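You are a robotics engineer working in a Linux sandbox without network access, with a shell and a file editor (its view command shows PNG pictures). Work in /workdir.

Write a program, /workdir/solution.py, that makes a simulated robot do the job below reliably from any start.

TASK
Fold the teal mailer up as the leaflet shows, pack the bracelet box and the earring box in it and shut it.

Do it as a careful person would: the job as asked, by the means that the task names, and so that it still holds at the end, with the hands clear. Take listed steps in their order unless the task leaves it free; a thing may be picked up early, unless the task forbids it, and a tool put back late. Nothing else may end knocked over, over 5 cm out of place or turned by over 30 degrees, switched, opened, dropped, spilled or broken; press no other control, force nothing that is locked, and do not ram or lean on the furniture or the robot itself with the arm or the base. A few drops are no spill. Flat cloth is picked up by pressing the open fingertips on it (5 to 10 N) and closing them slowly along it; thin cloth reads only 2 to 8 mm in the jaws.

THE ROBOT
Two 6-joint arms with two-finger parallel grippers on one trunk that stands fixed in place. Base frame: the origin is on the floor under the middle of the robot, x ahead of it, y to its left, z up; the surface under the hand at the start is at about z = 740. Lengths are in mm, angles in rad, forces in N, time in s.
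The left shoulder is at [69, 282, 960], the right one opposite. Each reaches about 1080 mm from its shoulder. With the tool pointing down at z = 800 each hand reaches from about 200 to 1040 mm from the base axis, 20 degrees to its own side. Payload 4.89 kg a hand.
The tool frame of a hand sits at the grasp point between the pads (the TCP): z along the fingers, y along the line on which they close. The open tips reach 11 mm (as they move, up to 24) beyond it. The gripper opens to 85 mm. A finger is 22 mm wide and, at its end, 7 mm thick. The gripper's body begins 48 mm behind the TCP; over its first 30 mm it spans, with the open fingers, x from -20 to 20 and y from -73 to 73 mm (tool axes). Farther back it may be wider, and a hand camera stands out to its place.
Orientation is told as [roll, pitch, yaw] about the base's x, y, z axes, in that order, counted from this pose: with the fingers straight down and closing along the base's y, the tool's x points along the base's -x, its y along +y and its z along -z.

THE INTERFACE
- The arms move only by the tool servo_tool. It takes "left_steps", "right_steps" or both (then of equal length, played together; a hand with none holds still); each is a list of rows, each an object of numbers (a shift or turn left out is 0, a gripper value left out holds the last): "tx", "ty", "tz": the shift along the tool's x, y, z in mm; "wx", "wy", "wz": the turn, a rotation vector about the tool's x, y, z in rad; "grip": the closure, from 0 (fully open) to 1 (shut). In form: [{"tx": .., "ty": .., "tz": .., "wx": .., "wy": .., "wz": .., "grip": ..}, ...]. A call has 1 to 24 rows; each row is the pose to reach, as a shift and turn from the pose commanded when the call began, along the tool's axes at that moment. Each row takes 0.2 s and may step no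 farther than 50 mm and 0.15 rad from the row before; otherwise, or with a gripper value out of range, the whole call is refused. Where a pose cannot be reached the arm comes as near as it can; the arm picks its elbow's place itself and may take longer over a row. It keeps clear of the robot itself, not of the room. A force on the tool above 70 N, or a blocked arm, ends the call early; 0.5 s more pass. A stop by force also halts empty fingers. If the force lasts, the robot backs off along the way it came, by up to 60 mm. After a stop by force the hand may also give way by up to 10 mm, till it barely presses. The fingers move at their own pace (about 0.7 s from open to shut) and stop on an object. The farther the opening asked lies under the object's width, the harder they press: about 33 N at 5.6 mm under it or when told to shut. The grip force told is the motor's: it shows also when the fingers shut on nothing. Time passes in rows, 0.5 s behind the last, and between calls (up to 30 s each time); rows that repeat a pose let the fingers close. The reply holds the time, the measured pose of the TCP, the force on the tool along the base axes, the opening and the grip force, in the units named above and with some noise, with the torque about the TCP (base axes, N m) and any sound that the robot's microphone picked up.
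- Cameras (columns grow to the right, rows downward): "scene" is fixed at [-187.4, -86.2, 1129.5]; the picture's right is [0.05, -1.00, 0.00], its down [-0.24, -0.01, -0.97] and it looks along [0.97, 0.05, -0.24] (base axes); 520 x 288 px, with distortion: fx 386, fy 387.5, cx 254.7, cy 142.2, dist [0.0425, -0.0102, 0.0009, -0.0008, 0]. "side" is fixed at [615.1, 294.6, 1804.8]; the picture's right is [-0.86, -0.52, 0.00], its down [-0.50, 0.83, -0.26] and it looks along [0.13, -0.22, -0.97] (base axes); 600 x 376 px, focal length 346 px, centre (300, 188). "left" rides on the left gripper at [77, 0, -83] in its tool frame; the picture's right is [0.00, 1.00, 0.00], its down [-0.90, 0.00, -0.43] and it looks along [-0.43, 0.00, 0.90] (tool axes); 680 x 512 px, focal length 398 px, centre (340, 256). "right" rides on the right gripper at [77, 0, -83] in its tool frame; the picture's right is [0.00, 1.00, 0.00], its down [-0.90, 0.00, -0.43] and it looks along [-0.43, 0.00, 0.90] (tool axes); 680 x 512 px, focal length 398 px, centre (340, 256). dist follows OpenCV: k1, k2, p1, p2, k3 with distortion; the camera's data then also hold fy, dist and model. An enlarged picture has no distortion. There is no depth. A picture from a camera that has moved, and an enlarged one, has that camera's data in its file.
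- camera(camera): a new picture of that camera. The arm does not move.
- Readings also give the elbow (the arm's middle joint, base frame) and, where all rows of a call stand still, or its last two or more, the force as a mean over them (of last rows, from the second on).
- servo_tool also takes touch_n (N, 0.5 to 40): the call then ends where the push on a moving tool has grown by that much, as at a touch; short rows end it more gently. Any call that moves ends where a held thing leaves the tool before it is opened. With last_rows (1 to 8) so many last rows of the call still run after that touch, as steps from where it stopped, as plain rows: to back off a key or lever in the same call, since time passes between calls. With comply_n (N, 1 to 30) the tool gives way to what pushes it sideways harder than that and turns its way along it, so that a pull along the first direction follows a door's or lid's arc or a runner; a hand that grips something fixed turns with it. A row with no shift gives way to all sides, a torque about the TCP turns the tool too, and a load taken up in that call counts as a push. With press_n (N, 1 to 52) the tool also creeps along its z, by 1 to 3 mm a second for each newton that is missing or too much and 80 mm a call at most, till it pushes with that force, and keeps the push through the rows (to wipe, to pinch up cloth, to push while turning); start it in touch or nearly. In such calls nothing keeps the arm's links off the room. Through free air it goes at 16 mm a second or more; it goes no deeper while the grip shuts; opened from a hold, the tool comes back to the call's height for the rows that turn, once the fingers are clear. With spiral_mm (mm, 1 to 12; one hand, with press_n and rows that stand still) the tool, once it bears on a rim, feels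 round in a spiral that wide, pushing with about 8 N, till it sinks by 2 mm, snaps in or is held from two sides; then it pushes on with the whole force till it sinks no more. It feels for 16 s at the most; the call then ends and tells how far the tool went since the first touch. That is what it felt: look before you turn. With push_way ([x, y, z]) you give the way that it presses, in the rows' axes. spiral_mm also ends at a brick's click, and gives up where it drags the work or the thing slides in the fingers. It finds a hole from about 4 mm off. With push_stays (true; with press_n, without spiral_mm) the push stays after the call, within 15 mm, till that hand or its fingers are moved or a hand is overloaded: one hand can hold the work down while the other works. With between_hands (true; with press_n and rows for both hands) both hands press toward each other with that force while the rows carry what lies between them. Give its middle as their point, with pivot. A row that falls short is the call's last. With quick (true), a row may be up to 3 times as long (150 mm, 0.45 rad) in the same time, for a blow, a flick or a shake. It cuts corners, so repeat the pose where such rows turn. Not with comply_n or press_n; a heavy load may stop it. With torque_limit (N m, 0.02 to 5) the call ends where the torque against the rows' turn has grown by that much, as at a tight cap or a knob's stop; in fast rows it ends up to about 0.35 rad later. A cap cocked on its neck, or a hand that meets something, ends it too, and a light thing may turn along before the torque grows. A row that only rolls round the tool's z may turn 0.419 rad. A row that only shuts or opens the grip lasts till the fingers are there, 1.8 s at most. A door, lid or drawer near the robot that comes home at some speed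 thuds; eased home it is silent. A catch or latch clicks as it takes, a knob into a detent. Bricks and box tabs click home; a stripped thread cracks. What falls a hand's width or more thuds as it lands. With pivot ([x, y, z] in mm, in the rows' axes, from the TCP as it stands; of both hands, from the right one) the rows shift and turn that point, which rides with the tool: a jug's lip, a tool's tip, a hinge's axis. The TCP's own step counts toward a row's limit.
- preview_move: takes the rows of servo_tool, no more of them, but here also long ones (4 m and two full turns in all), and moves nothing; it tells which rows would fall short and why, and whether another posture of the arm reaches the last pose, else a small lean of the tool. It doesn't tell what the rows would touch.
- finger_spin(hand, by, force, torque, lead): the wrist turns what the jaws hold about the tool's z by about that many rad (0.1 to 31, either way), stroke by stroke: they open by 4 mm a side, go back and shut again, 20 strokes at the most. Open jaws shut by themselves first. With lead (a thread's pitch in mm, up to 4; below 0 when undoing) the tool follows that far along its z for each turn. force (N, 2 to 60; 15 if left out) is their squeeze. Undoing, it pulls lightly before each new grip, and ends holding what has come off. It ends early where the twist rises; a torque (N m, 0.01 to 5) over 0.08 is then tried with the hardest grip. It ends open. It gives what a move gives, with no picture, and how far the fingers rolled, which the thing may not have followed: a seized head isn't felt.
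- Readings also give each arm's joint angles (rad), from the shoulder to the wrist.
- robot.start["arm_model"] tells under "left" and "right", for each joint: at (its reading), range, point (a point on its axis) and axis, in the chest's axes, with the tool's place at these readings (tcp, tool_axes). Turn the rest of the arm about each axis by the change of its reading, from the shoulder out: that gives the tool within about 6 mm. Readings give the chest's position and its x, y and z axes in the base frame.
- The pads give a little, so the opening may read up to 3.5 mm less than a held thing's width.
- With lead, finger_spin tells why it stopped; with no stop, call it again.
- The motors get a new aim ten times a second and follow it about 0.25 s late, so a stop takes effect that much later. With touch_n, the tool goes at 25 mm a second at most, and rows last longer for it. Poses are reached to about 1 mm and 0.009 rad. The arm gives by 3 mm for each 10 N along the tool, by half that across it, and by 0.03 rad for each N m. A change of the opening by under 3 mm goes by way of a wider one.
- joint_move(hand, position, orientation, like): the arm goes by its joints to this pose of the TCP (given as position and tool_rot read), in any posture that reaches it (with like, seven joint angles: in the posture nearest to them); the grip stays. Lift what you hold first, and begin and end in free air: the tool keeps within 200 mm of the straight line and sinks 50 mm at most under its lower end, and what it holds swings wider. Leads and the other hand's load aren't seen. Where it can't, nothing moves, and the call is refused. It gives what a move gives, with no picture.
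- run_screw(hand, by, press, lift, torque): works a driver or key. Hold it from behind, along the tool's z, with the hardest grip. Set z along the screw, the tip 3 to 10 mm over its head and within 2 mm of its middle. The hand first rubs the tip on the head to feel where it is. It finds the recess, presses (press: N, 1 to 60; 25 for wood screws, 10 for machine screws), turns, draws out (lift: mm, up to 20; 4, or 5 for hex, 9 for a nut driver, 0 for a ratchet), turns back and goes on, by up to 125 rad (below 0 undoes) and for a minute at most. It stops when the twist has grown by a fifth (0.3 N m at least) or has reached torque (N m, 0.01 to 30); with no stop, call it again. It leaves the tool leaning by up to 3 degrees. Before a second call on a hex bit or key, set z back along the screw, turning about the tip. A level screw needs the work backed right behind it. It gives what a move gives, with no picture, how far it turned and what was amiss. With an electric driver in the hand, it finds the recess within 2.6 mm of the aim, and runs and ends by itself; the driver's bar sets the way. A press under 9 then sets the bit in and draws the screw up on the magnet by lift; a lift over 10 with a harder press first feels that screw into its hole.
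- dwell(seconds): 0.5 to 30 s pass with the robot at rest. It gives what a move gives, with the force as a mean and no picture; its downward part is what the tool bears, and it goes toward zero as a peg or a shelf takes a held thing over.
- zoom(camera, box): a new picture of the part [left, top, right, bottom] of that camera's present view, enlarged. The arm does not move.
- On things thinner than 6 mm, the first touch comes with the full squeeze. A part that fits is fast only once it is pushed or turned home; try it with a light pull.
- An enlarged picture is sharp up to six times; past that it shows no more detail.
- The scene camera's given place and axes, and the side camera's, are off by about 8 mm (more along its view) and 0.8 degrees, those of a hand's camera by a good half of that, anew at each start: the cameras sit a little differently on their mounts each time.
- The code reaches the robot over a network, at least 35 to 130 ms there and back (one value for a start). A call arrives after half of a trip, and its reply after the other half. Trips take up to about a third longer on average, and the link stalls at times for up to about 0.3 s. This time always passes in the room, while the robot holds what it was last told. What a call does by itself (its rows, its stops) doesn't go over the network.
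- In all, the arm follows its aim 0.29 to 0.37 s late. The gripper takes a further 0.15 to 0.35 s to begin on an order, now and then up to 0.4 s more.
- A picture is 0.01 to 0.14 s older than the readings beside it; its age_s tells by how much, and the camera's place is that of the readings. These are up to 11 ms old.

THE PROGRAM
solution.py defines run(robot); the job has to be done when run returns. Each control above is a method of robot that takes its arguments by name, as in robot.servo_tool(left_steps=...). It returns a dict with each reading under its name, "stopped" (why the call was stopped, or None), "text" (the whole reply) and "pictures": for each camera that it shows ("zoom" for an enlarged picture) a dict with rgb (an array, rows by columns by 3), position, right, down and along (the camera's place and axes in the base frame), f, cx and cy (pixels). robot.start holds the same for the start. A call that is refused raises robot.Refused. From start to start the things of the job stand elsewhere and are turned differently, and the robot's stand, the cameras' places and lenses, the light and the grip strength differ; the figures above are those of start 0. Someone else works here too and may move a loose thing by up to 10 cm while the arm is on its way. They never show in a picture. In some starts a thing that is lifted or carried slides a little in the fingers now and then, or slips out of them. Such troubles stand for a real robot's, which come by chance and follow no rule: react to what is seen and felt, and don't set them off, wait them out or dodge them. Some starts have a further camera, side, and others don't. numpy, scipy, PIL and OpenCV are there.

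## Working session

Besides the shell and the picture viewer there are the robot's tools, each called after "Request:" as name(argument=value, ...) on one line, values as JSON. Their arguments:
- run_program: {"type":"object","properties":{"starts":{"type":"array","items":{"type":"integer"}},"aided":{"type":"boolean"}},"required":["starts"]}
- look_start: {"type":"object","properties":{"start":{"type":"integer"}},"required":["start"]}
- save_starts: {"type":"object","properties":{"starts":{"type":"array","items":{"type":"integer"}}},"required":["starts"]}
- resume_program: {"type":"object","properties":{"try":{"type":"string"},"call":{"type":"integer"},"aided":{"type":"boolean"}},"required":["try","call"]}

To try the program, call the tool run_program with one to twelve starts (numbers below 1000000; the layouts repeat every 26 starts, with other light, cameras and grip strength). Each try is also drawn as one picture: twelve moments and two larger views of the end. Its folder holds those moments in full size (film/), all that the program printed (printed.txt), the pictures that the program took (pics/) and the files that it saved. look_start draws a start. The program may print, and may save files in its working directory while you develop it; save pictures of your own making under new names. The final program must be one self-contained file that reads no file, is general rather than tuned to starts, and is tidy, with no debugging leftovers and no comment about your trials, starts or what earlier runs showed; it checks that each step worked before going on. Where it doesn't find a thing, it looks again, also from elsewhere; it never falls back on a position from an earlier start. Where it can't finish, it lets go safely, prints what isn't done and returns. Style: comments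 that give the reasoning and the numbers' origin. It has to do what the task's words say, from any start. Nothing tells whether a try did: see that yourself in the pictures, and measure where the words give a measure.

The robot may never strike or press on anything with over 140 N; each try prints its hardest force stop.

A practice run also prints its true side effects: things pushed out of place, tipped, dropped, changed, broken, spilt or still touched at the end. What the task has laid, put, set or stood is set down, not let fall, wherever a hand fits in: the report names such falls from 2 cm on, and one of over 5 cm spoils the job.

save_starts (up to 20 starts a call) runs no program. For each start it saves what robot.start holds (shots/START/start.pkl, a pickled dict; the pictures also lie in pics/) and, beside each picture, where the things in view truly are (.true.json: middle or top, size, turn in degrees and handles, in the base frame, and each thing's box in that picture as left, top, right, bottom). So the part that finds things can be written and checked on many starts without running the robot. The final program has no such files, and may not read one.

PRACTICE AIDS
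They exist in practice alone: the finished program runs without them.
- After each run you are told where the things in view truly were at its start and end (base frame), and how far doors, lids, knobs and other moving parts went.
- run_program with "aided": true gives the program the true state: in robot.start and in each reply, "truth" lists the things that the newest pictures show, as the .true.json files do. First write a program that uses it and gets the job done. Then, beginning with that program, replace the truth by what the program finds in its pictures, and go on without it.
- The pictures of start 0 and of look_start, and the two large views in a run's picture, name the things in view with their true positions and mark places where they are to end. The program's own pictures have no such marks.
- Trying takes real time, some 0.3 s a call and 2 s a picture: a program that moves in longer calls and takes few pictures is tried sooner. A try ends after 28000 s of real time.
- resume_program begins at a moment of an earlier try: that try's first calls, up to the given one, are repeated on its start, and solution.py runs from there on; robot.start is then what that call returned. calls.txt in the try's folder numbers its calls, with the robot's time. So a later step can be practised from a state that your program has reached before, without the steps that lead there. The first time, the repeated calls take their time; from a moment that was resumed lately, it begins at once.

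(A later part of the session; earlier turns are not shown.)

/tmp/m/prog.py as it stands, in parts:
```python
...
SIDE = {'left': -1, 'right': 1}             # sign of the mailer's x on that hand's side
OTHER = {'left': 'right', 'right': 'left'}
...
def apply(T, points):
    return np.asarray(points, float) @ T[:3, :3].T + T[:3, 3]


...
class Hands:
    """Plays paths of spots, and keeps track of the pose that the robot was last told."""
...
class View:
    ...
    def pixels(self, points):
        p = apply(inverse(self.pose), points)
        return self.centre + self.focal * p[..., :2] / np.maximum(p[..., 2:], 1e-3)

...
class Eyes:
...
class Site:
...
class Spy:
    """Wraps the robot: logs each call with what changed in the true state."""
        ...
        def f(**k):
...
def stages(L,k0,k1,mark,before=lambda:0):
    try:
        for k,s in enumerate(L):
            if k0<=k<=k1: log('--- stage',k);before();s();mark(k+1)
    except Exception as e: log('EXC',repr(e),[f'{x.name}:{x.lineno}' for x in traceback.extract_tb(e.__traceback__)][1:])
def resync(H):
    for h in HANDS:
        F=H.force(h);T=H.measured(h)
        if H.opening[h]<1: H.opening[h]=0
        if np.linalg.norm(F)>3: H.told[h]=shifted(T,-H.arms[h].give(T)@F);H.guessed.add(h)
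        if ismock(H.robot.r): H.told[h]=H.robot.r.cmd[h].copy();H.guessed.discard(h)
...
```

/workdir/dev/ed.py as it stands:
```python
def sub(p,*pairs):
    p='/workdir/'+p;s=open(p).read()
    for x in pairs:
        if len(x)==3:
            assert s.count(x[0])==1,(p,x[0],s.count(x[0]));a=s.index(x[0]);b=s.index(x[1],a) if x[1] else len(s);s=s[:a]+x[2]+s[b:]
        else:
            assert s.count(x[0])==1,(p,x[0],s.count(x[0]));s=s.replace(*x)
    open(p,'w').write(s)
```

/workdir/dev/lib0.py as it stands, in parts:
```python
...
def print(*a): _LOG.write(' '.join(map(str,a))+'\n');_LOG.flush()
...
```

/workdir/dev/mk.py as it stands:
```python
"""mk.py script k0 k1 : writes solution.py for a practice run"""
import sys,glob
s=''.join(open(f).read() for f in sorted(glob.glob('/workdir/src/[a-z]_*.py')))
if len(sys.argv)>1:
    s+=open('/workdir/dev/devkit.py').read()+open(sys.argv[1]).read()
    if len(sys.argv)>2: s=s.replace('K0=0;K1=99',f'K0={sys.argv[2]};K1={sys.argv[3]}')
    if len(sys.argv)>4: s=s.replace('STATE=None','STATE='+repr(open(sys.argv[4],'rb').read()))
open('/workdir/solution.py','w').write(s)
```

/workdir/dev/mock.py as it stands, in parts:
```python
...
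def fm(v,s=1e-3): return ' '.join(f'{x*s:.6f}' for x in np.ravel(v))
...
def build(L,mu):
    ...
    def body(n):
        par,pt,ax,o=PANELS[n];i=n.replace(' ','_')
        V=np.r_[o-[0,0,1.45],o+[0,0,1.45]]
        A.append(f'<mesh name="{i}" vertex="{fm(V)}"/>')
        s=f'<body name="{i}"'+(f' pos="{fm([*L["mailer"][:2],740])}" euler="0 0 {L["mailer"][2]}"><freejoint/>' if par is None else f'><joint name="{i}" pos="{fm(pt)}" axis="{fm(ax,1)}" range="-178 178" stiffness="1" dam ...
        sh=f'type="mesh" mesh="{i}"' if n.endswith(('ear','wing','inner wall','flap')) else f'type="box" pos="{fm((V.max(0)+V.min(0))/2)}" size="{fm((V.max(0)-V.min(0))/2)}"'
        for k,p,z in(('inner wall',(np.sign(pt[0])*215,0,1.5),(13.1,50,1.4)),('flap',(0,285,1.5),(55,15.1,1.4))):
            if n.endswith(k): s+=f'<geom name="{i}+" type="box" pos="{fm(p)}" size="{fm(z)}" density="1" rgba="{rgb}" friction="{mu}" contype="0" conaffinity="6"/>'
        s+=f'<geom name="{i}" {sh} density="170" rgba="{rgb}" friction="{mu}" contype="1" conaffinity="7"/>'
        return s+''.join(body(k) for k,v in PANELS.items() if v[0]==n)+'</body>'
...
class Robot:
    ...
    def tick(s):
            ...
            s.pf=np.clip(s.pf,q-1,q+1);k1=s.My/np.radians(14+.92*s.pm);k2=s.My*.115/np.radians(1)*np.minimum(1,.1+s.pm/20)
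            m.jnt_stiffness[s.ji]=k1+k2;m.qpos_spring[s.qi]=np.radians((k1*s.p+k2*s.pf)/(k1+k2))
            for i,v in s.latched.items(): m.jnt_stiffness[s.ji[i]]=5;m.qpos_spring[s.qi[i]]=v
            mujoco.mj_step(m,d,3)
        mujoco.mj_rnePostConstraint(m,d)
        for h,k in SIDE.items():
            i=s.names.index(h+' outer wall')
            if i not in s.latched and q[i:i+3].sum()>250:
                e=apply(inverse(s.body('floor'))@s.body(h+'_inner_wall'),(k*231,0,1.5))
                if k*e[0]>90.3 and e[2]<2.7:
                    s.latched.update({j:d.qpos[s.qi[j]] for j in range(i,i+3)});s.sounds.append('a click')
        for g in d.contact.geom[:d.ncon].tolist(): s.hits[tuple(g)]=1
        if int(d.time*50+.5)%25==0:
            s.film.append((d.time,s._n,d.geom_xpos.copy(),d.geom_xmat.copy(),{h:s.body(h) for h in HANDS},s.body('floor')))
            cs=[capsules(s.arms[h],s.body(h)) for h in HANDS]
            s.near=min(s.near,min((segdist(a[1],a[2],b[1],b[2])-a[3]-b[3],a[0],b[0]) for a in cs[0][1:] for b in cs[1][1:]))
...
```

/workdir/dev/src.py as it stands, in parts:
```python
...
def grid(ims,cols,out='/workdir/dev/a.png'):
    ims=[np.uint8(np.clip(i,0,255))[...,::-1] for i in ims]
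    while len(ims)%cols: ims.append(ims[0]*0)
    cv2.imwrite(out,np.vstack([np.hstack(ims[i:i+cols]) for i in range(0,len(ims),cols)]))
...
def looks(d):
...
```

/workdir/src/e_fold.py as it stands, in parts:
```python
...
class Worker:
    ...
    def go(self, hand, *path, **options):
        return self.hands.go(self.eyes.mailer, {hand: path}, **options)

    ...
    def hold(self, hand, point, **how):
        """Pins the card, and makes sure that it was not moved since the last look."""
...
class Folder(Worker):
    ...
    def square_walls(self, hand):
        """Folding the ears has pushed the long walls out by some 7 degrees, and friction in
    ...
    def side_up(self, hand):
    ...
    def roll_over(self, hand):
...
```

Request:
run_program(starts=[2,11,25], aided=true)

```text
start 2: the program ran to its end; ended at 142 s after 76 calls; force stops 0; side effects: mailer is still touched; picture: runs/024_start2/film.png
truly, at the start (base frame, mm): teal mailer middle [526.0, 384.0, 741.0], turned -137.0 degrees; bracelet box middle [536.0, 639.0, 753.0], turned -4.0 degrees; teal mailer inside top [529.0, 381.0, 743.0], turned -137.0 degrees; earring box middle [426.0, 647.0, 753.0], turned -94.0 degrees; teal mailer right lid wing middle [571.0, 173.0, 741.0], turned to 0.0 degrees (shut 90.0, open 0.0); wooden order tray middle [496.0, 642.0, 744.0], turned -94.0 degrees; teal mailer right back ear middle [498.0, 234.0, 741.0], turned to 0.0 degrees (shut 90.0, open 0.0); teal mailer tuck flap middle [711.0, 184.0, 741.0], turned to -0.0 degrees (shut 90.0, open 0.0); teal mailer lid middle [651.0, 249.0, 741.0], turned to 0.0 degrees (shut 90.0, open 0.0); purple cloth middle [727.0, -174.0, 740.0], its own corners [[599.0, -43.0, 741.0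], [594.0, -292.0, 741.0], [847.0, -299.0, 741.0], [851.0, -50.0, 742.0]], 100% lying open; teal mailer right inner wall middle [380.0, 249.0, 741.0], turned to 0.0 degrees (shut 90.0, open 0.0); teal mailer right wall top middle [405.0, 273.0, 741.0], turned to 0.0 degrees (shut 90.0, open 0.0); teal mailer back wall middle [589.0, 316.0, 741.0], turned to -0.0 degrees (shut 90.0, open 0.0); teal mailer right outer wall middle [431.0, 296.0, 741.0], turned to 0.0 degrees (shut 90.0, open 0.0); teal mailer left front ear middle [554.0, 535.0, 741.0], turned to -0.0 degrees (shut 90.0, open 0.0); teal mailer front wall middle [463.0, 452.0, 741.0], turned to 0.0 degrees (shut 90.0, open 0.0)
truly, at the end (base frame, mm): teal mailer middle [416.0, 245.0, 741.0], turned -94.0 degrees; bracelet box middle [536.0, 639.0, 753.0], turned -4.0 degrees; teal mailer inside top [420.0, 245.0, 743.0], turned -94.0 degrees; earring box middle [426.0, 647.0, 753.0], turned -94.0 degrees; teal mailer front wall middle [353.0, 249.0, 773.0], turned to 87.6 degrees (shut 90.0, open 0.0); teal mailer left front ear middle [350.0, 370.0, 771.0], turned to -23.6 degrees (shut 90.0, open 0.0); teal mailer back wall middle [479.0, 241.0, 773.0], turned to 86.3 degrees (shut 90.0, open 0.0); teal mailer right outer wall middle [407.0, 116.0, 742.0], turned to 0.4 degrees (shut 90.0, open 0.0); teal mailer right front ear middle [334.0, 130.0, 771.0], turned to -23.6 degrees (shut 90.0, open 0.0); teal mailer right back ear middle [478.0, 119.0, 771.0], turned to -13.9 degrees (shut 90.0, open 0.0); teal mailer right wall top middle [405.0, 81.0, 742.0], turned to 0.0 degrees (shut 90.0, open 0.0); teal mailer lid middle [485.0, 241.0, 864.0], turned to -0.4 degrees (shut 90.0, open 0.0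); teal mailer left wall top middle [426.0, 410.0, 742.0], turned to 1.2 degrees (shut 90.0, open 0.0); teal mailer left outer wall middle [424.0, 375.0, 742.0], turned to 0.0 degrees (shut 90.0, open 0.0); teal mailer left inner wall middle [428.0, 444.0, 742.0], turned to -0.0 degrees (shut 90.0, open 0.0); teal mailer right lid wing middle [478.0, 131.0, 865.0], turned to 0.1 degrees (shut 90.0, open 0.0)
truly, parts that move: teal mailer right lid wing turns from 90 (shut) to 0 (open) degrees: 0 at the start, 0 to 0.2 on the way, 0.1 at the end; teal mailer right back ear turns from 90 (shut) to 0 (open) degrees: 0 at the start, -32.8 to 0 on the way, -13.9 at the end; teal mailer tuck flap turns from 90 (shut) to 0 (open) degrees: -0 at the start, -50.2 to 89.2 on the way, -0.7 at the end; teal mailer lid turns from 90 (shut) to 0 (open) degrees: 0 at the start, -15.7 to 6.3 on the way, -0.4 at the end; teal mailer right inner wall turns from 90 (shut) to 0 (open) degrees: 0 at the start, 0 to 0 on the way, -0 at the end; teal mailer right wall top turns from 90 (shut) to 0 (open) degrees: 0 at the start, 0 to 0 on the way, 0 at the end; teal mailer back wall turns from 90 (shut) to 0 (open) degrees: -0 at the start, -0.1 to 149.5 on the way, 86.3 at the end; teal mailer right outer wall turns from 90 (shut) to 0 (open) degrees: 0 at the start, 0 to 0.4 on the way, 0.4 at the end

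start 11: the program ran to its end; ended at 322 s after 159 calls; force stops 0; side effects: mailer is still touched; picture: runs/024_start11/film.png
truly, at the start (base frame, mm): teal mailer middle [645.0, -206.0, 741.0], turned -88.0 degrees; bracelet box middle [1041.0, -106.0, 753.0], turned -57.0 degrees; teal mailer inside top [649.0, -205.0, 743.0], turned -88.0 degrees; earring box middle [981.0, -14.0, 753.0], turned -147.0 degrees; teal mailer left inner wall middle [639.0, -7.0, 741.0], turned to 0.0 degrees (shut 90.0, open 0.0); teal mailer left wall top middle [640.0, -41.0, 741.0], turned to 0.0 degrees (shut 90.0, open 0.0); teal mailer right front ear middle [557.0, -331.0, 741.0], turned to -0.0 degrees (shut 90.0, open 0.0); teal mailer left front ear middle [550.0, -86.0, 741.0], turned to -0.0 degrees (shut 90.0, open 0.0); teal mailer left outer wall middle [641.0, -76.0, 741.0], turned to 0.0 degrees (shut 90.0, open 0.0); teal mailer right outer wall middle [649.0, -335.0, 741.0], turned to 0.0 degrees (shut 90.0, open 0.0); teal mailer right wall top middle [650.0, -370.0, 741.0], turned to 0.0 degrees (shut 90.0, open 0.0); teal mailer right inner wall middle [652.0, -405.0, 741.0], turned to 0.0 degrees (shut 90.0, open 0.0); teal mailer front wall middle [553.0, -208.0, 741.0], turned to 0.0 degrees (shut 90.0, open 0.0); teal mailer left back ear middle [733.0, -80.0, 741.0], turned to 0.0 degrees (shut 90.0, open 0.0); teal mailer right back ear middle [741.0, -325.0, 741.0], turned to 0.0 degrees (shut 90.0, open 0.0); teal mailer back wall middle [738.0, -203.0, 741.0], turned to -0.0 degrees (shut 90.0, open 0.0)
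truly, at the end (base frame, mm): teal mailer middle [623.0, -196.0, 741.0], turned -89.0 degrees; bracelet box middle [1041.0, -106.0, 753.0], turned -57.0 degrees; teal mailer inside top [627.0, -196.0, 743.0], turned -89.0 degrees; earring box middle [981.0, -14.0, 753.0], turned -147.0 degrees; teal mailer right front ear middle [589.0, -293.0, 773.0], turned to 87.4 degrees (shut 90.0, open 0.0); teal mailer front wall middle [560.0, -198.0, 773.0], turned to 87.2 degrees (shut 90.0, open 0.0); teal mailer right back ear middle [659.0, -291.0, 771.0], turned to 88.1 degrees (shut 90.0, open 0.0); teal mailer back wall middle [684.0, -195.0, 773.0], turned to 90.8 degrees (shut 90.0, open 0.0); teal mailer right outer wall middle [626.0, -326.0, 742.0], turned to 0.1 degrees (shut 90.0, open 0.0); teal mailer left wall top middle [620.0, -58.0, 794.0], turned to 38.0 degrees (shut 90.0, open 0.0); teal mailer lid middle [681.0, -195.0, 864.0], turned to 1.9 degrees (shut 90.0, open 0.0); teal mailer left outer wall middle [621.0, -78.0, 766.0], turned to 50.6 degrees (shut 90.0, open 0.0); teal mailer right wall top middle [626.0, -361.0, 742.0], turned to -0.0 degrees (shut 90.0, open 0.0); teal mailer left inner wall middle [621.0, -86.0, 811.0], turned to 65.3 degrees (shut 90.0, open 0.0); teal mailer right lid wing middle [683.0, -306.0, 865.0], turned to 0.1 degrees (shut 90.0, open 0.0); teal mailer left front ear middle [585.0, -101.0, 773.0], turned to 86.6 degrees (shut 90.0, open 0.0)
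truly, parts that move: teal mailer left inner wall turns from 90 (shut) to 0 (open) degrees: 0 at the start, 0 to 113.6 on the way, 65.3 at the end; teal mailer left wall top turns from 90 (shut) to 0 (open) degrees: 0 at the start, 0 to 69.7 on the way, 38 at the end; teal mailer right front ear turns from 90 (shut) to 0 (open) degrees: -0 at the start, -36.3 to 159.6 on the way, 87.4 at the end; teal mailer left front ear turns from 90 (shut) to 0 (open) degrees: -0 at the start, -36.3 to 157.7 on the way, 86.6 at the end; teal mailer left outer wall turns from 90 (shut) to 0 (open) degrees: 0 at the start, -0.3 to 90.4 on the way, 50.6 at the end; teal mailer right outer wall turns from 90 (shut) to 0 (open) degrees: 0 at the start, 0 to 0.1 on the way, 0.1 at the end; teal mailer right wall top turns from 90 (shut) to 0 (open) degrees: 0 at the start, 0 to 0 on the way, -0 at the end; teal mailer right inner wall turns from 90 (shut) to 0 (open) degrees: 0 at the start, 0 to 0 on the way, -0 at the end

start 25: the program ran to its end; ended at 329 s after 171 calls; force stops 0; side effects: mailer is still touched; picture: runs/024_start25/film.png
truly, at the start (base frame, mm): teal mailer middle [739.0, -59.0, 741.0], turned 116.0 degrees; bracelet box middle [974.0, 284.0, 753.0], turned 95.0 degrees; teal mailer inside top [735.0, -61.0, 743.0], turned 116.0 degrees; earring box middle [983.0, 175.0, 753.0], turned 5.0 degrees; teal mailer left lid wing middle [620.0, -239.0, 741.0], turned to 0.0 degrees (shut 90.0, open 0.0); teal mailer lid middle [573.0, -139.0, 741.0], turned to 0.0 degrees (shut 90.0, open 0.0); teal mailer left back ear middle [709.0, -209.0, 741.0], turned to 0.0 degrees (shut 90.0, open 0.0); teal mailer tuck flap middle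 [494.0, -177.0, 741.0], turned to -0.0 degrees (shut 90.0, open 0.0); teal mailer back wall middle [655.0, -99.0, 741.0], turned to -0.0 degrees (shut 90.0, open 0.0); teal mailer left outer wall middle [795.0, -176.0, 741.0], turned to 0.0 degrees (shut 90.0, open 0.0); teal mailer left wall top middle [810.0, -207.0, 741.0], turned to 0.0 degrees (shut 90.0, open 0.0); teal mailer right lid wing middle [524.0, -40.0, 741.0], turned to 0.0 degrees (shut 90.0, open 0.0); teal mailer left inner wall middle [825.0, -238.0, 741.0], turned to 0.0 degrees (shut 90.0, open 0.0); teal mailer right back ear middle [603.0, 12.0, 741.0], turned to 0.0 degrees (shut 90.0, open 0.0); teal mailer left front ear middle [875.0, -129.0, 741.0], turned to -0.0 degrees (shut 90.0, open 0.0); mailer leaflet middle [961.0, -354.0, 873.0], turned -135.0 degrees
truly, at the end (base frame, mm): teal mailer middle [588.0, -92.0, 741.0], turned -90.0 degrees; bracelet box middle [974.0, 284.0, 753.0], turned 95.0 degrees; teal mailer inside top [592.0, -92.0, 743.0], turned -90.0 degrees; earring box middle [983.0, 175.0, 753.0], turned 5.0 degrees; teal mailer right front ear middle [553.0, -188.0, 773.0], turned to 88.7 degrees (shut 90.0, open 0.0); teal mailer front wall middle [525.0, -92.0, 773.0], turned to 86.4 degrees (shut 90.0, open 0.0); teal mailer right back ear middle [621.0, -189.0, 771.0], turned to 86.0 degrees (shut 90.0, open 0.0); teal mailer back wall middle [648.0, -92.0, 773.0], turned to 92.0 degrees (shut 90.0, open 0.0); teal mailer right outer wall middle [589.0, -222.0, 742.0], turned to 0.1 degrees (shut 90.0, open 0.0); teal mailer left wall top middle [587.0, 46.0, 793.0], turned to 50.8 degrees (shut 90.0, open 0.0); teal mailer lid middle [643.0, -92.0, 864.0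], turned to 1.8 degrees (shut 90.0, open 0.0); teal mailer left outer wall middle [587.0, 27.0, 766.0], turned to 49.9 degrees (shut 90.0, open 0.0); teal mailer right wall top middle [589.0, -257.0, 742.0], turned to -0.0 degrees (shut 90.0, open 0.0); teal mailer left inner wall middle [588.0, 17.0, 808.0], turned to 57.2 degrees (shut 90.0, open 0.0); teal mailer right lid wing middle [644.0, -202.0, 865.0], turned to 0.1 degrees (shut 90.0, open 0.0); teal mailer left front ear middle [552.0, 5.0, 773.0], turned to 86.4 degrees (shut 90.0, open 0.0)
truly, parts that move: teal mailer left lid wing turns from 90 (shut) to 0 (open) degrees: 0 at the start, -0.3 to 0.7 on the way, -0.3 at the end; teal mailer lid turns from 90 (shut) to 0 (open) degrees: 0 at the start, -26.5 to 6.4 on the way, 1.8 at the end; teal mailer left back ear turns from 90 (shut) to 0 (open) degrees: 0 at the start, -58.8 to 158.1 on the way, 88.3 at the end; teal mailer tuck flap turns from 90 (shut) to 0 (open) degrees: -0 at the start, -50.9 to 89.8 on the way, -0.5 at the end; teal mailer back wall turns from 90 (shut) to 0 (open) degrees: -0 at the start, -0.1 to 156.8 on the way, 92 at the end; teal mailer left outer wall turns from 90 (shut) to 0 (open) degrees: 0 at the start, -1.8 to 89.5 on the way, 49.9 at the end; teal mailer left wall top turns from 90 (shut) to 0 (open) degrees: 0 at the start, -0.1 to 97.6 on the way, 50.8 at the end; teal mailer right lid wing turns from 90 (shut) to 0 (open) degrees: 0 at the start, 0 to 0.1 on the way, 0.1 at the end
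```

```bash
cd /workdir; tail -8 runs/024_start2/log.txt | cut -c1-400; sed -n '/stage 3/,$p' runs/024_start11/log.txt | grep -v 'look\|hold' | cut -c1-220 | head -32;  sed -n '/stage 5/,$p' runs/024_start25/log.txt | grep 'roll\|square' | cut -c1-220; grep -h stand runs/024_start25/log.txt | grep teal
```

```text
[70] look 133.5s/302 L(-124.7,-67.3,180.9) R(124.9,-68.0,181.6) | teal(416,245,742,-94,0) Lt=1 
   look 0.96 moved 1.9 err(-0.6,-0.7,0.4) 
--- stage 3
[73] hold 137.4s/309 R(29.8,-9.0,6.4)F(0,-1,34) | 
[74] hold 138.5s/312 R(29.8,-9.1,6.4)F(1,-0,43) | 
   look 0.97 moved 0.9 err(-0.9,-1.4,0.3) 
[76] ears 141.9s/319 L(-143.3,-123.9,14.4) r45N | 
EXC Failed('a hand could not get to where it was needed') ['<lambda>:1611', 'until_folded:925', 'ears:1039', 'go:866', 'go:352', 'call:400']
--- stage 3
[79] ears 142.8s/322 L(-123.3,-121.5,13.9) r47N | 
[80] ears 148.3s/333 L(-60.2,-39.8,20.2) r48N | LFe=158 F=79 
[81] ears 150.2s/337 L(-180.7,-30.1,18.9) r47N | LFe=87 
[82] ears 152.5s/342 L(-124.9,117.3,14.5) r46N | 
[83] ears 158.0s/354 L(-61.1,37.8,17.8) r46N | LBe=159 B=82 
[84] ears 160.0s/359 L(-179.2,25.8,19.8) r46N | LBe=87 
--- stage 4
[91] ears 173.0s/382 l46N R(123.7,-118.7,13.3) | 
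[92] ears 178.6s/394 l46N R(58.2,-37.9,17.3) | RFe=160 F=81 
[93] ears 180.5s/398 l47N R(179.8,-22.6,19.4) | RFe=88 
[94] ears 182.8s/402 l45N R(122.5,123.0,13.2) | 
[95] ears 188.3s/414 l46N R(57.1,40.3,17.7) | RBe=161 B=80 
[96] ears 191.1s/419 l46N R(177.6,29.3,17.9) | RBe=88 
--- stage 5
[103] square_walls 206.4s/445 L(-148.6,78.5,265.5) r45N | F=87 
[104] square_walls 212.4s/460 L(-226.1,-3.1,263.9) r44N | B=92 lid=2 
[105] side_up 216.8s/467 L(-245.4,-3.0,9.6) r44N | teal(625,-199,741,-89,0) 
[106] lift_edge 217.9s/469 L(-244.4,-2.4,-0.4) r45N | 
[107] lift_edge 219.7s/473 L(-239.7,-2.4,-0.1)F(-15,0,1) r45N | 
[108] lift_edge 221.8s/478 L(-224.6,-2.3,40.5)F(-11,1,7) r42N | Li=29 Lt=13 
[109] lift_edge 222.9s/480 L(-242.9,-2.6,36.2) r44N | Li=10 Lt=0 
[110] side_up 225.7s/485 L(-204.3,-2.3,40.9)F(-3,0,1) r44N | Li=52 Lt=14 
[111] side_up 229.8s/494 L(-245.0,-2.9,8.3) r45N | Li=23 Lt=1 
[112] side_up 235.3s/506 L(-111.9,-2.2,81.1) r44N | Li=26 Lt=3 Lo=78 B=80 Lw=5 
[113] roll_over 239.8s/515 L(-86.0,-0.6,37.3)w37.3F(-1,-0,11) r44N | Lt=70 Li=97 Lo=89 LFe=90 LBe=90 B=82 
[114] roll_over 241.9s/520 L(-93.8,-0.5,35.4)w11.7F(-3,-0,1) r7N | teal(625,-201,741,-89,0) Li=107  stopped in row 6 (left hand): the held thing left the tool; the commanded pose is now the measured one
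[115] roll_over 243.7s/524 L(-92.8,-1.3,31.8)w14.5F(-3,0,1) R(31.9,-5.4,6.9)F(1,-0,2) | teal(625,-197,742,-89,0) Lt=64  stopped in row 4 (left hand): the held thing left the tool; the commanded pose is now the measured o
[116] roll_over 245.2s/528 L(-94.4,-1.4,31.7)w10.3F(-4,-1,0) R(30.9,-5.1,6.0)F(3,1,44) | Li=114 
[117] roll_over 246.7s/531 L(-94.4,-0.3,25.1)w10.3F(-4,-1,5) r45N | Lt=66 
[118] roll_over 249.5s/537 L(-95.0,-3.4,95.2)w24.3 r44N | Li=65 Lt=38 LFe=87 LBe=87 Lo=51 lid=-1 
   scan left outer wall 90>50
[116] square_walls 225.2s/516 L(-146.3,80.7,265.1) r45N | F=86 
[117] square_walls 230.4s/528 L(-226.9,-2.5,264.8) r44N | B=92 lid=2 
[127] roll_over 256.1s/585 L(-85.1,-1.8,30.6)w32.1F(2,1,2) r45N | Lt=98 Li=48 Lo=89 LFe=89 
[128] roll_over 258.5s/591 L(-93.7,-2.0,32.2)w14.3F(6,0,2) r46N | Lt=74 Li=97 
[129] roll_over 259.9s/593 L(-92.7,-1.8,32.1)w14.3F(3,-6,24) r44N | 
[130] roll_over 262.2s/596 L(-94.4,-2.1,94.9)w23.7 r46N | Lt=71 Li=103 
[137] square_walls 276.8s/623 L(-145.7,79.1,265.9) r46N | 
[138] square_walls 282.6s/635 L(-224.1,-6.4,262.6) r46N | B=92 
[17] stand 28.6s/66 L(164.5,-70.8,-0.1)F(0,-2,6) R(-121.5,127.5,-0.2)F(2,3,6) | teal(687,-36,742,165,0) 
[18] stand 32.3s/77 L(166.8,-70.7,-0.3)F(-3,-5,9) R(-120.7,128.3,-0.2)F(3,3,8) | teal(627,-52,742,-136,0) 
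[30] stand 51.7s/119 L(-164.3,67.4,-0.4)F(0,3,5) R(166.5,-67.4,-0.2)F(-2,-4,6) | teal(612,-64,742,-123,0) 
[31] stand 57.1s/137 L(-163.7,68.4,-0.2)F(-1,3,6) R(166.7,-68.8,-0.4)F(-1,-2,6) | teal(598,-90,742,-96,0) 
[32] stand 60.3s/147 L(-163.6,68.3,-0.3)F(-2,3,6) R(166.1,-67.9,-0.2)F(-4,-2,8) | teal(594,-96,742,-91,0) 
```

```bash
cd /workdir; grep -h 'roll_over' runs/019_start16/log.txt runs/018_start16/log.txt| cut -c1-200; sed -n '/def roll_over/,/^    def [a-z]*(self/p' runs/019_start16/solution.py | head -40
```

```text
[1] roll_over 163.7s/50 L(-104.1,0.5,85.5) r46N | Lo=83 
[2] roll_over 164.8s/52 L(-92.1,1.0,85.8)F(-2,0,-0) r47N | Li=28 Lt=5 Lo=90 LBe=90 LFe=90 
[3] roll_over 166.6s/54 L(-95.3,1.1,72.8)w34.5F(-2,1,4) r47N | Lt=17 Li=48 LBe=99 LFe=96 
[4] roll_over 167.8s/55 L(-87.2,0.8,60.6)w34.8F(-1,1,5) r46N | Lt=53 Li=50 
[5] roll_over 169.6s/58 L(-84.8,-0.2,47.7)w30.6F(-1,2,3) r47N | Lt=80 Li=47 LBe=89 LFe=89 
[6] roll_over 170.8s/60 L(-85.2,0.5,38.5)w30.6 r6N | Lt=88 Li=51 Lo=88  stopped in row 3 (left hand): the held thing left the tool; the commanded pose is now the measured one
[7] roll_over 172.3s/62 L(-85.6,-0.2,31.0)w30.5F(2,0,2) R(30.0,-14.1,5.9)F(9,-0,46) | Lt=92 Li=56 
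[8] roll_over 173.5s/64 L(-89.6,-0.6,29.3)w21.2F(-3,-0,1) r47N | Li=69 
[9] roll_over 175.3s/66 L(-91.7,-0.7,30.3)w17.2F(3,-1,2) r46N | Lt=83 Li=84 
[10] roll_over 177.2s/68 L(-95.3,-0.7,31.1)w9.3F(-1,-1,4) r45N | Lt=71 Li=109 Lo=90 
[11] roll_over 178.3s/70 L(-95.1,-0.5,28.1)w9.4F(-1,-1,9) r47N | Lt=80 Li=100  heard: click, click
[12] roll_over 180.7s/72 L(-95.3,-1.0,23.1)w29.8 r46N | 
[13] roll_over 181.8s/74 L(-95.4,-0.2,95.3)w29.8 r47N | 
[25] roll_over 212.2s/114 l44N R(105.6,0.0,83.0) | Ro=84 
[26] roll_over 213.3s/116 l44N R(93.5,0.1,83.4) | Ri=28 Rt=5 Ro=90 RBe=90 
[27] roll_over 215.2s/119 l44N R(97.2,1.5,71.5)w34.8F(2,-0,4) | Rt=17 Ri=40 RBe=97 RFe=97 
[28] roll_over 216.3s/120 l44N R(89.1,1.5,59.4)w35.6F(0,0,6) | Rt=62 Ri=44 RBe=90 RFe=90 
[29] roll_over 218.2s/123 l44N R(86.3,0.4,47.5)w45.6 | Rt=83 Ri=37 Ro=86 
[30] roll_over 220.3s/127 l43N R(86.7,-0.1,27.8)w30.9F(-3,-0,2) | Rt=93 Ri=59 Ro=89 
[31] roll_over 222.1s/129 l44N R(89.4,0.2,26.4)w21.9F(-3,0,-1) | Ri=69 
[32] roll_over 224.2s/132 l43N R(91.8,0.4,27.7)w17.2F(-5,-3,4) | Rt=80 Ri=89 
[33] roll_over 226.0s/134 l43N R(95.2,0.4,27.6)w9.9F(-2,-2,4) | Rt=75 Ri=105 
[34] roll_over 227.1s/136 l3N R(95.6,1.4,23.0)w9.9 | Ri=99 Rt=81  heard: click, click stopped in row 2 (right hand): the held thing left the tool; the commanded pose is now the measured one
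[35] roll_over 228.7s/138 L(-29.6,-5.2,6.3)F(-4,4,46) R(94.6,1.5,23.0)w9.3F(6,4,-2) | Ro=90 
[36] roll_over 231.0s/141 l46N R(92.8,-0.7,23.0)w29.8 | 
[37] roll_over 232.3s/143 l46N R(92.8,-0.3,96.3)w29.8 | 
[10] roll_over 163.7s/334 L(-103.7,0.9,83.7) r48N | Lo=84 
[11] roll_over 164.8s/336 L(-91.8,1.7,83.8)F(-2,-0,0) r47N | Li=30 Lt=6 Lo=90 LBe=90 LFe=90 
[12] roll_over 166.6s/339 L(-94.9,1.3,71.0)w34.5F(-1,-2,3) r46N | Lt=20 Li=48 LBe=101 LFe=98 
[13] roll_over 167.8s/341 L(-86.8,1.0,59.4)w35.0F(-1,0,5) r46N | Lt=56 LBe=98 LFe=95 
[14] roll_over 169.6s/344 L(-84.9,-0.1,46.8)w37.4F(-0,-1,2) r46N | Lt=81 Li=43 Lo=87 LBe=89 LFe=89 
[15] roll_over 170.8s/346 L(-85.3,0.8,37.9)w30.8F(-1,0,-0) r5N | Lt=90 Li=51  stopped in row 3 (left hand): the held thing left the tool; the commanded pose is now the measured one
EXC Failed('a move was stopped (stopped in row 3 (left hand): the held thing left the tool; the commanded pose is now the measured one)') ['s5:656', 'roll_over:571', 'go:406', 'go:335', 'call:635', 'c
    def roll_over(self, hand):
        s = SIDE[hand]

        def astride(x, z, lean, opening):
            """(x, z) is the pad's corner of the fingertip that is farther in."""
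            middle = np.array([s * (x + opening / 2 * cos(lean)), 0, z - opening / 2 * sin(lean)])
            return spot(middle, (s * lean, 0), -90, opening)

        wall = HALF_X + MID
        for p in ((104, 85, 30, 0), (92, 84, 25, 0), (80, 76, 20, 34), (72, 62, 15, 34), (71, 48, 8, 30), (71, 28, 0, 30)):
            self.go(hand, astride(*p), pace=SLOW)
        for w in (22, 14, 9):
            self.go(hand, astride(wall - w, 28, 0, w), rest=1)
        self.go(hand, astride(wall - 9, 22, 0, 9), rest=1)
        self.go(hand, moved(self.here(hand), opening=30), rest=1)
        self.go(hand, at_height(self.here(hand), CLEAR))


# ---- development only ----
import pickle, os, builtins, time, traceback
_T0=time.time()
np.set_printoptions(precision=1,suppress=True,linewidth=220)
_LOG=open('log.txt','w')
def log(*a): _LOG.write(' '.join(map(str,a))+'\n');_LOG.flush()
SH={'front wall':'F','back wall':'B','lid':'lid','tuck flap':'tuck','left front ear':'LFe','right front ear':'RFe','left back ear':'LBe','right back ear':'RBe','left outer wall':'Lo','left wall top':'Lt','left inner wall':'Li','right outer wall':'Ro','right wall top':'Rt','right inner wall':'Ri','left lid wing':'Lw','right lid wing':'Rw'}
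def iv(v,n=0): return '('+','.join(f'{x:.{n}f}' for x in v)+')'
def ismock(r): return type(r).__module__=='mock'
class Spy:
    """Wraps the robot: logs each call with what changed in the true state."""
    def __init__(s,robot):
        s.r=robot;s.start=robot.start;s.Refused=robot.Refused;s.true={};s.shown={};s.note(robot.start);s.M=np.eye(4)
    def note(s,r):
        o=''
        for t in r.get('truth',[]):
            n=t['name'];s.true[n]=t
            if n[12:] in SH:
                if abs(t['now']-s.shown.get(n,0))>1.5: s.shown[n]=t['now'];o+=f" {SH[n[12:]]}={t['now']:.0f}"
            elif n in('teal mailer','bracelet box','earring box'):
                v=np.r_[t['centre'],t['yaw'],t['tilt']]
                if np.abs(v-s.shown.get(n,0)).max()>1.2: s.shown[n]=v;o+=f" {n[:4]}{iv(v)}"
```

```bash
cd /workdir; sed -n '/^\[126\]/,/^\[141\]/p' runs/024_start25/log.txt | cut -c1-200; cd dev; python - <<'E'
from src import *
ims=[]
for L,V in looks('../runs/024_start25'):
    if 131<L['n']<135:
        print(L['true'])
        for v in V:
            p=np.int32(v.pixels(apply(L['M'],(-95,0,40))));ims.append(cv2.resize(cv2.getRectSubPix(v.rgb,(260,260),(float(p[0]),float(p[1]))),None,fx=2.6,fy=2.6,interpolation=cv2.INTER_CUBIC)*1.3)
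grid(ims,2)
E
```

```text
[126] side_up 252.6s/576 L(-112.9,-1.3,81.2) r45N | Li=26 Lt=4 Lo=78 B=90 LBe=89 
[127] roll_over 256.1s/585 L(-85.1,-1.8,30.6)w32.1F(2,1,2) r45N | Lt=98 Li=48 Lo=89 LFe=89 
[128] roll_over 258.5s/591 L(-93.7,-2.0,32.2)w14.3F(6,0,2) r46N | Lt=74 Li=97 
[129] roll_over 259.9s/593 L(-92.7,-1.8,32.1)w14.3F(3,-6,24) r44N | 
[130] roll_over 262.2s/596 L(-94.4,-2.1,94.9)w23.7 r46N | Lt=71 Li=103 
[131] look 265.8s/601 L(-124.6,-65.1,180.2) R(125.6,-63.6,179.6) | teal(588,-93,741,-90,0) Li=58 Lt=51 LFe=87 Lo=50 LBe=87 
   look 0.83 moved 3.2 err(0.3,-1.3,0.7) Lo=93/50 Lt=84/51 Li=96/58
   scan left outer wall 93>50
[134] hold 269.4s/608 R(29.5,-8.4,6.3)F(1,-0,31) | 
[135] hold 270.4s/610 R(29.5,-8.3,6.1)F(7,1,45) | 
   look 0.73 moved 0.6 err(0.3,-1.7,0.8) Lt=84/51 Li=96/58
[137] square_walls 276.8s/623 L(-145.7,79.1,265.9) r46N | 
[138] square_walls 282.6s/635 L(-224.1,-6.4,262.6) r46N | B=92 
[139] side_up 286.9s/644 L(-243.9,-5.5,10.5) r45N | 
[140] lift_edge 287.9s/645 L(-241.4,-5.7,0.3) r47N | 
[141] lift_edge 289.3s/648 L(-233.9,-5.4,-0.2) r46N | 
{'front wall': 86.2, 'left front ear': 86.6, 'right front ear': 88.8, 'back wall': 90.1, 'left back ear': 87.0, 'right back ear': 86.0, 'lid': 1.6, 'tuck flap': -0.5, 'left outer wall': 50.3, 'left wall top': 50.7, 'left inner wall': 57.5}
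```

View /workdir/dev/a.png

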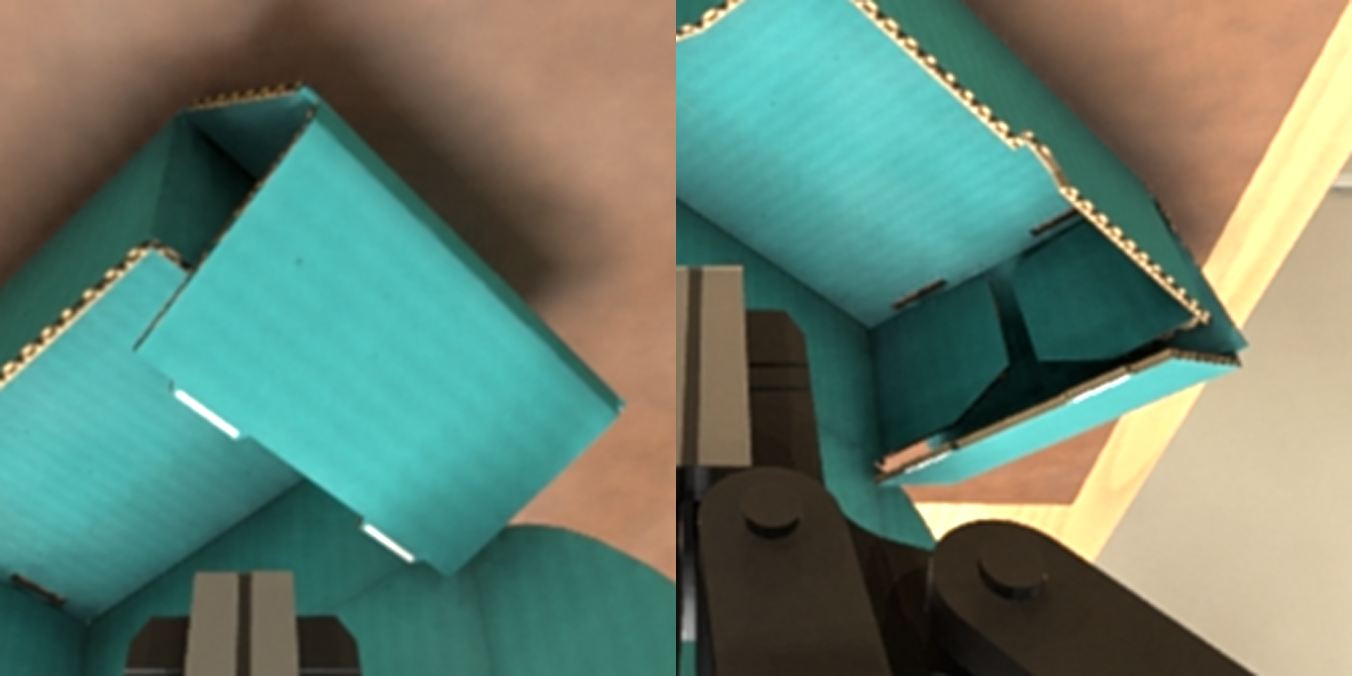

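```bash
cd /workdir/dev; python - <<'E'
from ed import sub
sub('dev/mock.py',("""        s+=f'<geom name="{i}" {sh} density""","""        if n=='floor':
            sh=f'type="box" pos="0 0 .0015" size=".089 .0615 .00145"'
            for k in(1,-1):
                for j,(p,z) in enumerate((((96,0),(2.2,61.5)),((91.3,0),(2.4,19.6)),((91.3,53.4),(2.4,8)),((91.3,-53.4),(2.4,8)))): s+=f'<geom name="floor{k}{j}" type="box" pos="{fm([k*p[0],p[1],1.5])}" size="{fm([*z,1.45])}" density="170" rgba="{rgb}" friction="{mu}" contype="1" conaffinity="7"/>'
        if n.endswith('inner wall'):
            for k in(1,-1): s+=f'<geom name="{i}tab{k}" type="box" pos="{fm([np.sign(pt[0])*228,k*32.5,1.5])}" size="{fm([4,11.5,1.4])}" density="1" rgba="{rgb}" friction="{mu}" contype="1" conaffinity="7"/>'
        s+=f'<geom name="{i}" {sh} density"""),("(k*231,0,1.5)","(k*232,0,1.5)"),("e[2]<2.7","e[2]<1.9"),("mu=.35","mu=.5"))
E
cat > t4.py <<'E'
MOCK=dict(start=int(os.environ.get('S',16)));K0=0;K1=99;STATE=None
def run(robot,k0=K0,k1=K1,mark=lambda k:0):
    import base64,zlib
    spy=Spy(robot);H=Hands(spy);E=Eyes(spy,H);spy.eyes=E;f=Folder(H,E);resync(H);S=Site.__new__(Site)
    E.mailer,E.angles,E.errors,S.__dict__=pickle.loads(zlib.decompress(base64.b64decode(STATE or robot.state)))
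    hand='left';s=-1
    def fine(hand,*path,**o):
        for p in path: Folder.go(f,hand,p,**o)
    def a():
        f.hold(OTHER[hand], (-30 * SIDE[hand], -8), brace=(SIDE[hand], 0))
        if k1!=1: f.square_walls(hand)
        f.side_up(hand)
        f.go=fine
        f.roll_over(hand)
    stages([a],0,9,lambda k:0)
E
cd ..; S=11 python dev/run.py dev/t1.py 0 4 | tail -4; python dev/run.py dev/t4.py 5 1 | grep 'roll\|side_up'; python dev/run.py dev/t4.py 5 2 | grep 'roll\|side_up\|squ'; grep -B3 'stage 5' runs/024_start11/log.txt;  python dev/mk.py dev/t4.py 5 2 runs/024_start11/state5.txt
```

```text
[98] look 175.0s L(-125.3,-65.6,179.9) R(124.3,-64.0,179.8) | 
   look 0.92 moved 0.4 err(-0.1,0.2,0.0) F=89/77 LFe=86/91 RFe=86/91 LBe=87/92 RBe=86/90

69s real, sim 0..175s, peak 49N
[104] side_up 181.7s L(-245.6,1.4,10.7) | 
[110] side_up 190.9s L(-205.1,1.3,41.6)F(-4,-0,2) | Lt=22 Li=40 
[111] side_up 194.9s L(-244.8,1.4,9.7) | Lt=5 Li=17 
[112] side_up 200.3s L(-112.4,0.4,81.0)F(-2,0,-0) | Lo=79 Lt=10 Li=19 
[104] square_walls 184.7s L(-146.7,83.1,264.3) | F=87 
[105] square_walls 189.7s L(-224.8,0.5,264.6) | B=86 right_coup>lid SLACK 14
[106] side_up 193.1s L(-245.6,1.4,10.7) | 
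[112] side_up 202.3s L(-205.0,1.3,41.6)F(-4,0,2) | Lt=23 Li=40 
[113] side_up 206.3s L(-244.8,1.4,9.7) | Lt=5 Li=16 
[114] side_up 211.7s L(-112.3,0.4,80.9)F(-2,0,-0) | Lo=79 Lt=10 Li=19 
[96] ears 191.1s/419 l46N R(177.6,29.3,17.9) | RBe=88 
[97] look 195.1s/424 L(-126.3,-64.4,180.6) R(124.9,-63.5,180.5) | 
   look 0.95 moved 2.1 err(-0.5,-0.2,-0.5) 
--- stage 5
```

```bash
cd /workdir; python dev/run.py dev/t4.py 5 1 | grep 'fine'; python dev/run.py dev/t4.py 5 2 | grep 'fine'; sed -n 97,101p runs/024_start11/calls.txt
```

```text
[113] fine 201.3s L(-105.2,0.3,84.4)F(-2,0,-0) | Lo=84 
[114] fine 202.3s L(-93.5,0.3,83.7)F(-3,0,1) | Lo=91 Lt=12 Li=21 
[115] fine 203.3s L(-107.4,0.5,78.1)w32.0F(-1,-0,2) | Li=24 
[116] fine 204.3s L(-96.7,0.5,72.4)w31.9F(-4,-1,5) | LFe=103 LBe=101 Lo=93 Lt=25 Li=34 
[117] fine 205.3s L(-89.0,0.7,62.6)w31.9F(-4,-2,10) | LFe=111 LBe=108 Lo=95 Lt=57 
[118] fine 206.3s L(-86.0,2.1,59.0)w32.1F(-3,-2,25) | LFe=108 LBe=105 Lt=49 Li=58 
[119] fine 207.3s L(-84.2,1.6,38.5)w32.8F(-0,-0,14) | LFe=90 LBe=90 Lo=89 Lt=43 Li=99 
[120] fine 208.3s L(-86.0,1.6,38.1)w29.0F(2,-0,13) | Lt=41 Li=105 
[121] fine 209.3s L(-86.2,1.6,38.1)w28.4F(1,0,13) | Lt=39 Li=107 
[122] fine 210.3s L(-87.2,1.5,38.1)w27.1F(9,1,12) | Li=110 
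[123] fine 211.3s L(-87.3,1.5,38.0)w26.7F(9,1,12) | Lt=37 
[124] fine 212.3s L(-87.9,1.6,38.0)w26.1F(16,2,11) | Li=112 
[125] fine 213.7s L(-88.1,1.6,36.9)w25.1F(12,-2,28) | 
[126] fine 214.5s L(-87.8,1.6,36.5)w25.8F(13,-2,28) | 
[127] fine 215.5s L(-94.9,-0.1,94.3)w24.0 | LBe=88 Lo=53 Lt=28 Li=66 
[115] fine 212.7s L(-105.1,0.2,84.4)F(-2,0,-0) | Lo=84 
[116] fine 213.7s L(-93.5,0.3,83.6)F(-3,0,1) | Lo=91 Lt=13 Li=21 
[117] fine 214.7s L(-107.3,0.5,78.2)w32.0F(-1,-0,3) | Li=24 
[118] fine 215.7s L(-97.3,0.6,71.7)w31.7F(-5,-0,4) | Lt=32 Li=33 
[119] fine 216.7s L(-88.6,1.0,60.8)w32.0F(-2,-0,7) | Lt=66 
[120] fine 217.7s L(-85.6,0.9,48.2)w32.1F(1,0,5) | Lt=89 Li=36 
[121] fine 218.7s L(-84.6,0.8,33.6)w32.3F(-0,-0,5) | LBe=89 Lo=89 Lt=99 Li=45 
[122] fine 219.7s L(-87.3,0.6,32.5)w24.7F(1,0,4) | Li=55 
[123] fine 220.7s L(-87.3,0.6,32.5)w24.6F(0,0,4) | 
[124] fine 221.7s L(-90.3,0.6,32.7)w19.7F(2,0,3) | Li=64 
[125] fine 222.7s L(-90.4,0.6,32.8)w19.7F(2,0,4) | 
[126] fine 223.7s L(-91.9,0.6,33.1)w17.4F(7,1,4) | Lt=89 Li=77 
[127] fine 225.1s L(-91.8,0.6,32.6)w17.3F(3,-4,22) | 
[128] fine 225.9s L(-92.7,0.7,23.5)w24.4F(5,0,5) | 
[129] fine 226.9s L(-95.2,-0.4,94.3)w24.0 | LFe=89 Lo=52 Lt=57 Li=43 
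97 195.1 s servo_tool
98 195.2 s camera
99 195.3 s camera
100 198.7 s servo_tool
101 199.8 s servo_tool
```

Request:
resume_program(try="024_start11", call=99, aided=true)

```text
start 11: the program ran to its end; ended at 255 s after 28 calls; force stops 0; side effects: mailer is still touched; picture: runs/025_start11/film.png
truly, at the start (base frame, mm): teal mailer middle [645.0, -206.0, 741.0], turned -88.0 degrees; bracelet box middle [1041.0, -106.0, 753.0], turned -57.0 degrees; teal mailer inside top [649.0, -205.0, 743.0], turned -88.0 degrees; earring box middle [981.0, -14.0, 753.0], turned -147.0 degrees; teal mailer left inner wall middle [639.0, -7.0, 741.0], turned to 0.0 degrees (shut 90.0, open 0.0); teal mailer left wall top middle [640.0, -41.0, 741.0], turned to 0.0 degrees (shut 90.0, open 0.0); teal mailer right front ear middle [557.0, -331.0, 741.0], turned to -0.0 degrees (shut 90.0, open 0.0); teal mailer left front ear middle [550.0, -86.0, 741.0], turned to -0.0 degrees (shut 90.0, open 0.0); teal mailer left outer wall middle [641.0, -76.0, 741.0], turned to 0.0 degrees (shut 90.0, open 0.0); teal mailer right outer wall middle [649.0, -335.0, 741.0], turned to 0.0 degrees (shut 90.0, open 0.0); teal mailer right wall top middle [650.0, -370.0, 741.0], turned to 0.0 degrees (shut 90.0, open 0.0); teal mailer right inner wall middle [652.0, -405.0, 741.0], turned to 0.0 degrees (shut 90.0, open 0.0); teal mailer front wall middle [553.0, -208.0, 741.0], turned to 0.0 degrees (shut 90.0, open 0.0); teal mailer left back ear middle [733.0, -80.0, 741.0], turned to 0.0 degrees (shut 90.0, open 0.0); teal mailer right back ear middle [741.0, -325.0, 741.0], turned to 0.0 degrees (shut 90.0, open 0.0); teal mailer back wall middle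 [738.0, -203.0, 741.0], turned to -0.0 degrees (shut 90.0, open 0.0)
truly, at the end (base frame, mm): teal mailer middle [624.0, -199.0, 741.0], turned -89.0 degrees; bracelet box middle [1041.0, -106.0, 753.0], turned -57.0 degrees; teal mailer inside top [628.0, -199.0, 743.0], turned -89.0 degrees; earring box middle [981.0, -14.0, 753.0], turned -147.0 degrees; teal mailer left inner wall middle [622.0, -89.0, 811.0], turned to 51.0 degrees (shut 90.0, open 0.0); teal mailer right front ear middle [591.0, -296.0, 773.0], turned to 87.6 degrees (shut 90.0, open 0.0); teal mailer front wall middle [561.0, -200.0, 773.0], turned to 86.9 degrees (shut 90.0, open 0.0); teal mailer left lid wing middle [695.0, -87.0, 865.0], turned to 4.3 degrees (shut 90.0, open 0.0); teal mailer right back ear middle [664.0, -294.0, 774.0], turned to 88.3 degrees (shut 90.0, open 0.0); teal mailer left wall top middle [621.0, -61.0, 794.0], turned to 50.7 degrees (shut 90.0, open 0.0); teal mailer back wall middle [689.0, -197.0, 773.0], turned to 84.6 degrees (shut 90.0, open 0.0); teal mailer left back ear middle [659.0, -102.0, 774.0], turned to 87.3 degrees (shut 90.0, open 0.0); teal mailer left front ear middle [586.0, -103.0, 773.0], turned to 86.7 degrees (shut 90.0, open 0.0); teal mailer left outer wall middle [621.0, -80.0, 766.0], turned to 50.7 degrees (shut 90.0, open 0.0); teal mailer right outer wall middle [627.0, -329.0, 742.0], turned to 0.1 degrees (shut 90.0, open 0.0); teal mailer lid middle [699.0, -197.0, 864.0], turned to -2.0 degrees (shut 90.0, open 0.0)
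truly, parts that move: teal mailer left inner wall turns from 90 (shut) to 0 (open) degrees: 0 at the start, 0 to 91.4 on the way, 51 at the end; teal mailer left wall top turns from 90 (shut) to 0 (open) degrees: 0 at the start, 0 to 90.1 on the way, 50.7 at the end; teal mailer right front ear turns from 90 (shut) to 0 (open) degrees: -0 at the start, -36.3 to 159.6 on the way, 87.6 at the end; teal mailer left front ear turns from 90 (shut) to 0 (open) degrees: -0 at the start, -36.3 to 157.7 on the way, 86.7 at the end; teal mailer left outer wall turns from 90 (shut) to 0 (open) degrees: 0 at the start, -0.3 to 90.4 on the way, 50.7 at the end; teal mailer right outer wall turns from 90 (shut) to 0 (open) degrees: 0 at the start, 0 to 0.1 on the way, 0.1 at the end; teal mailer right wall top turns from 90 (shut) to 0 (open) degrees: 0 at the start, 0 to 0 on the way, -0 at the end; teal mailer right inner wall turns from 90 (shut) to 0 (open) degrees: 0 at the start, 0 to 0 on the way, -0 at the end
```

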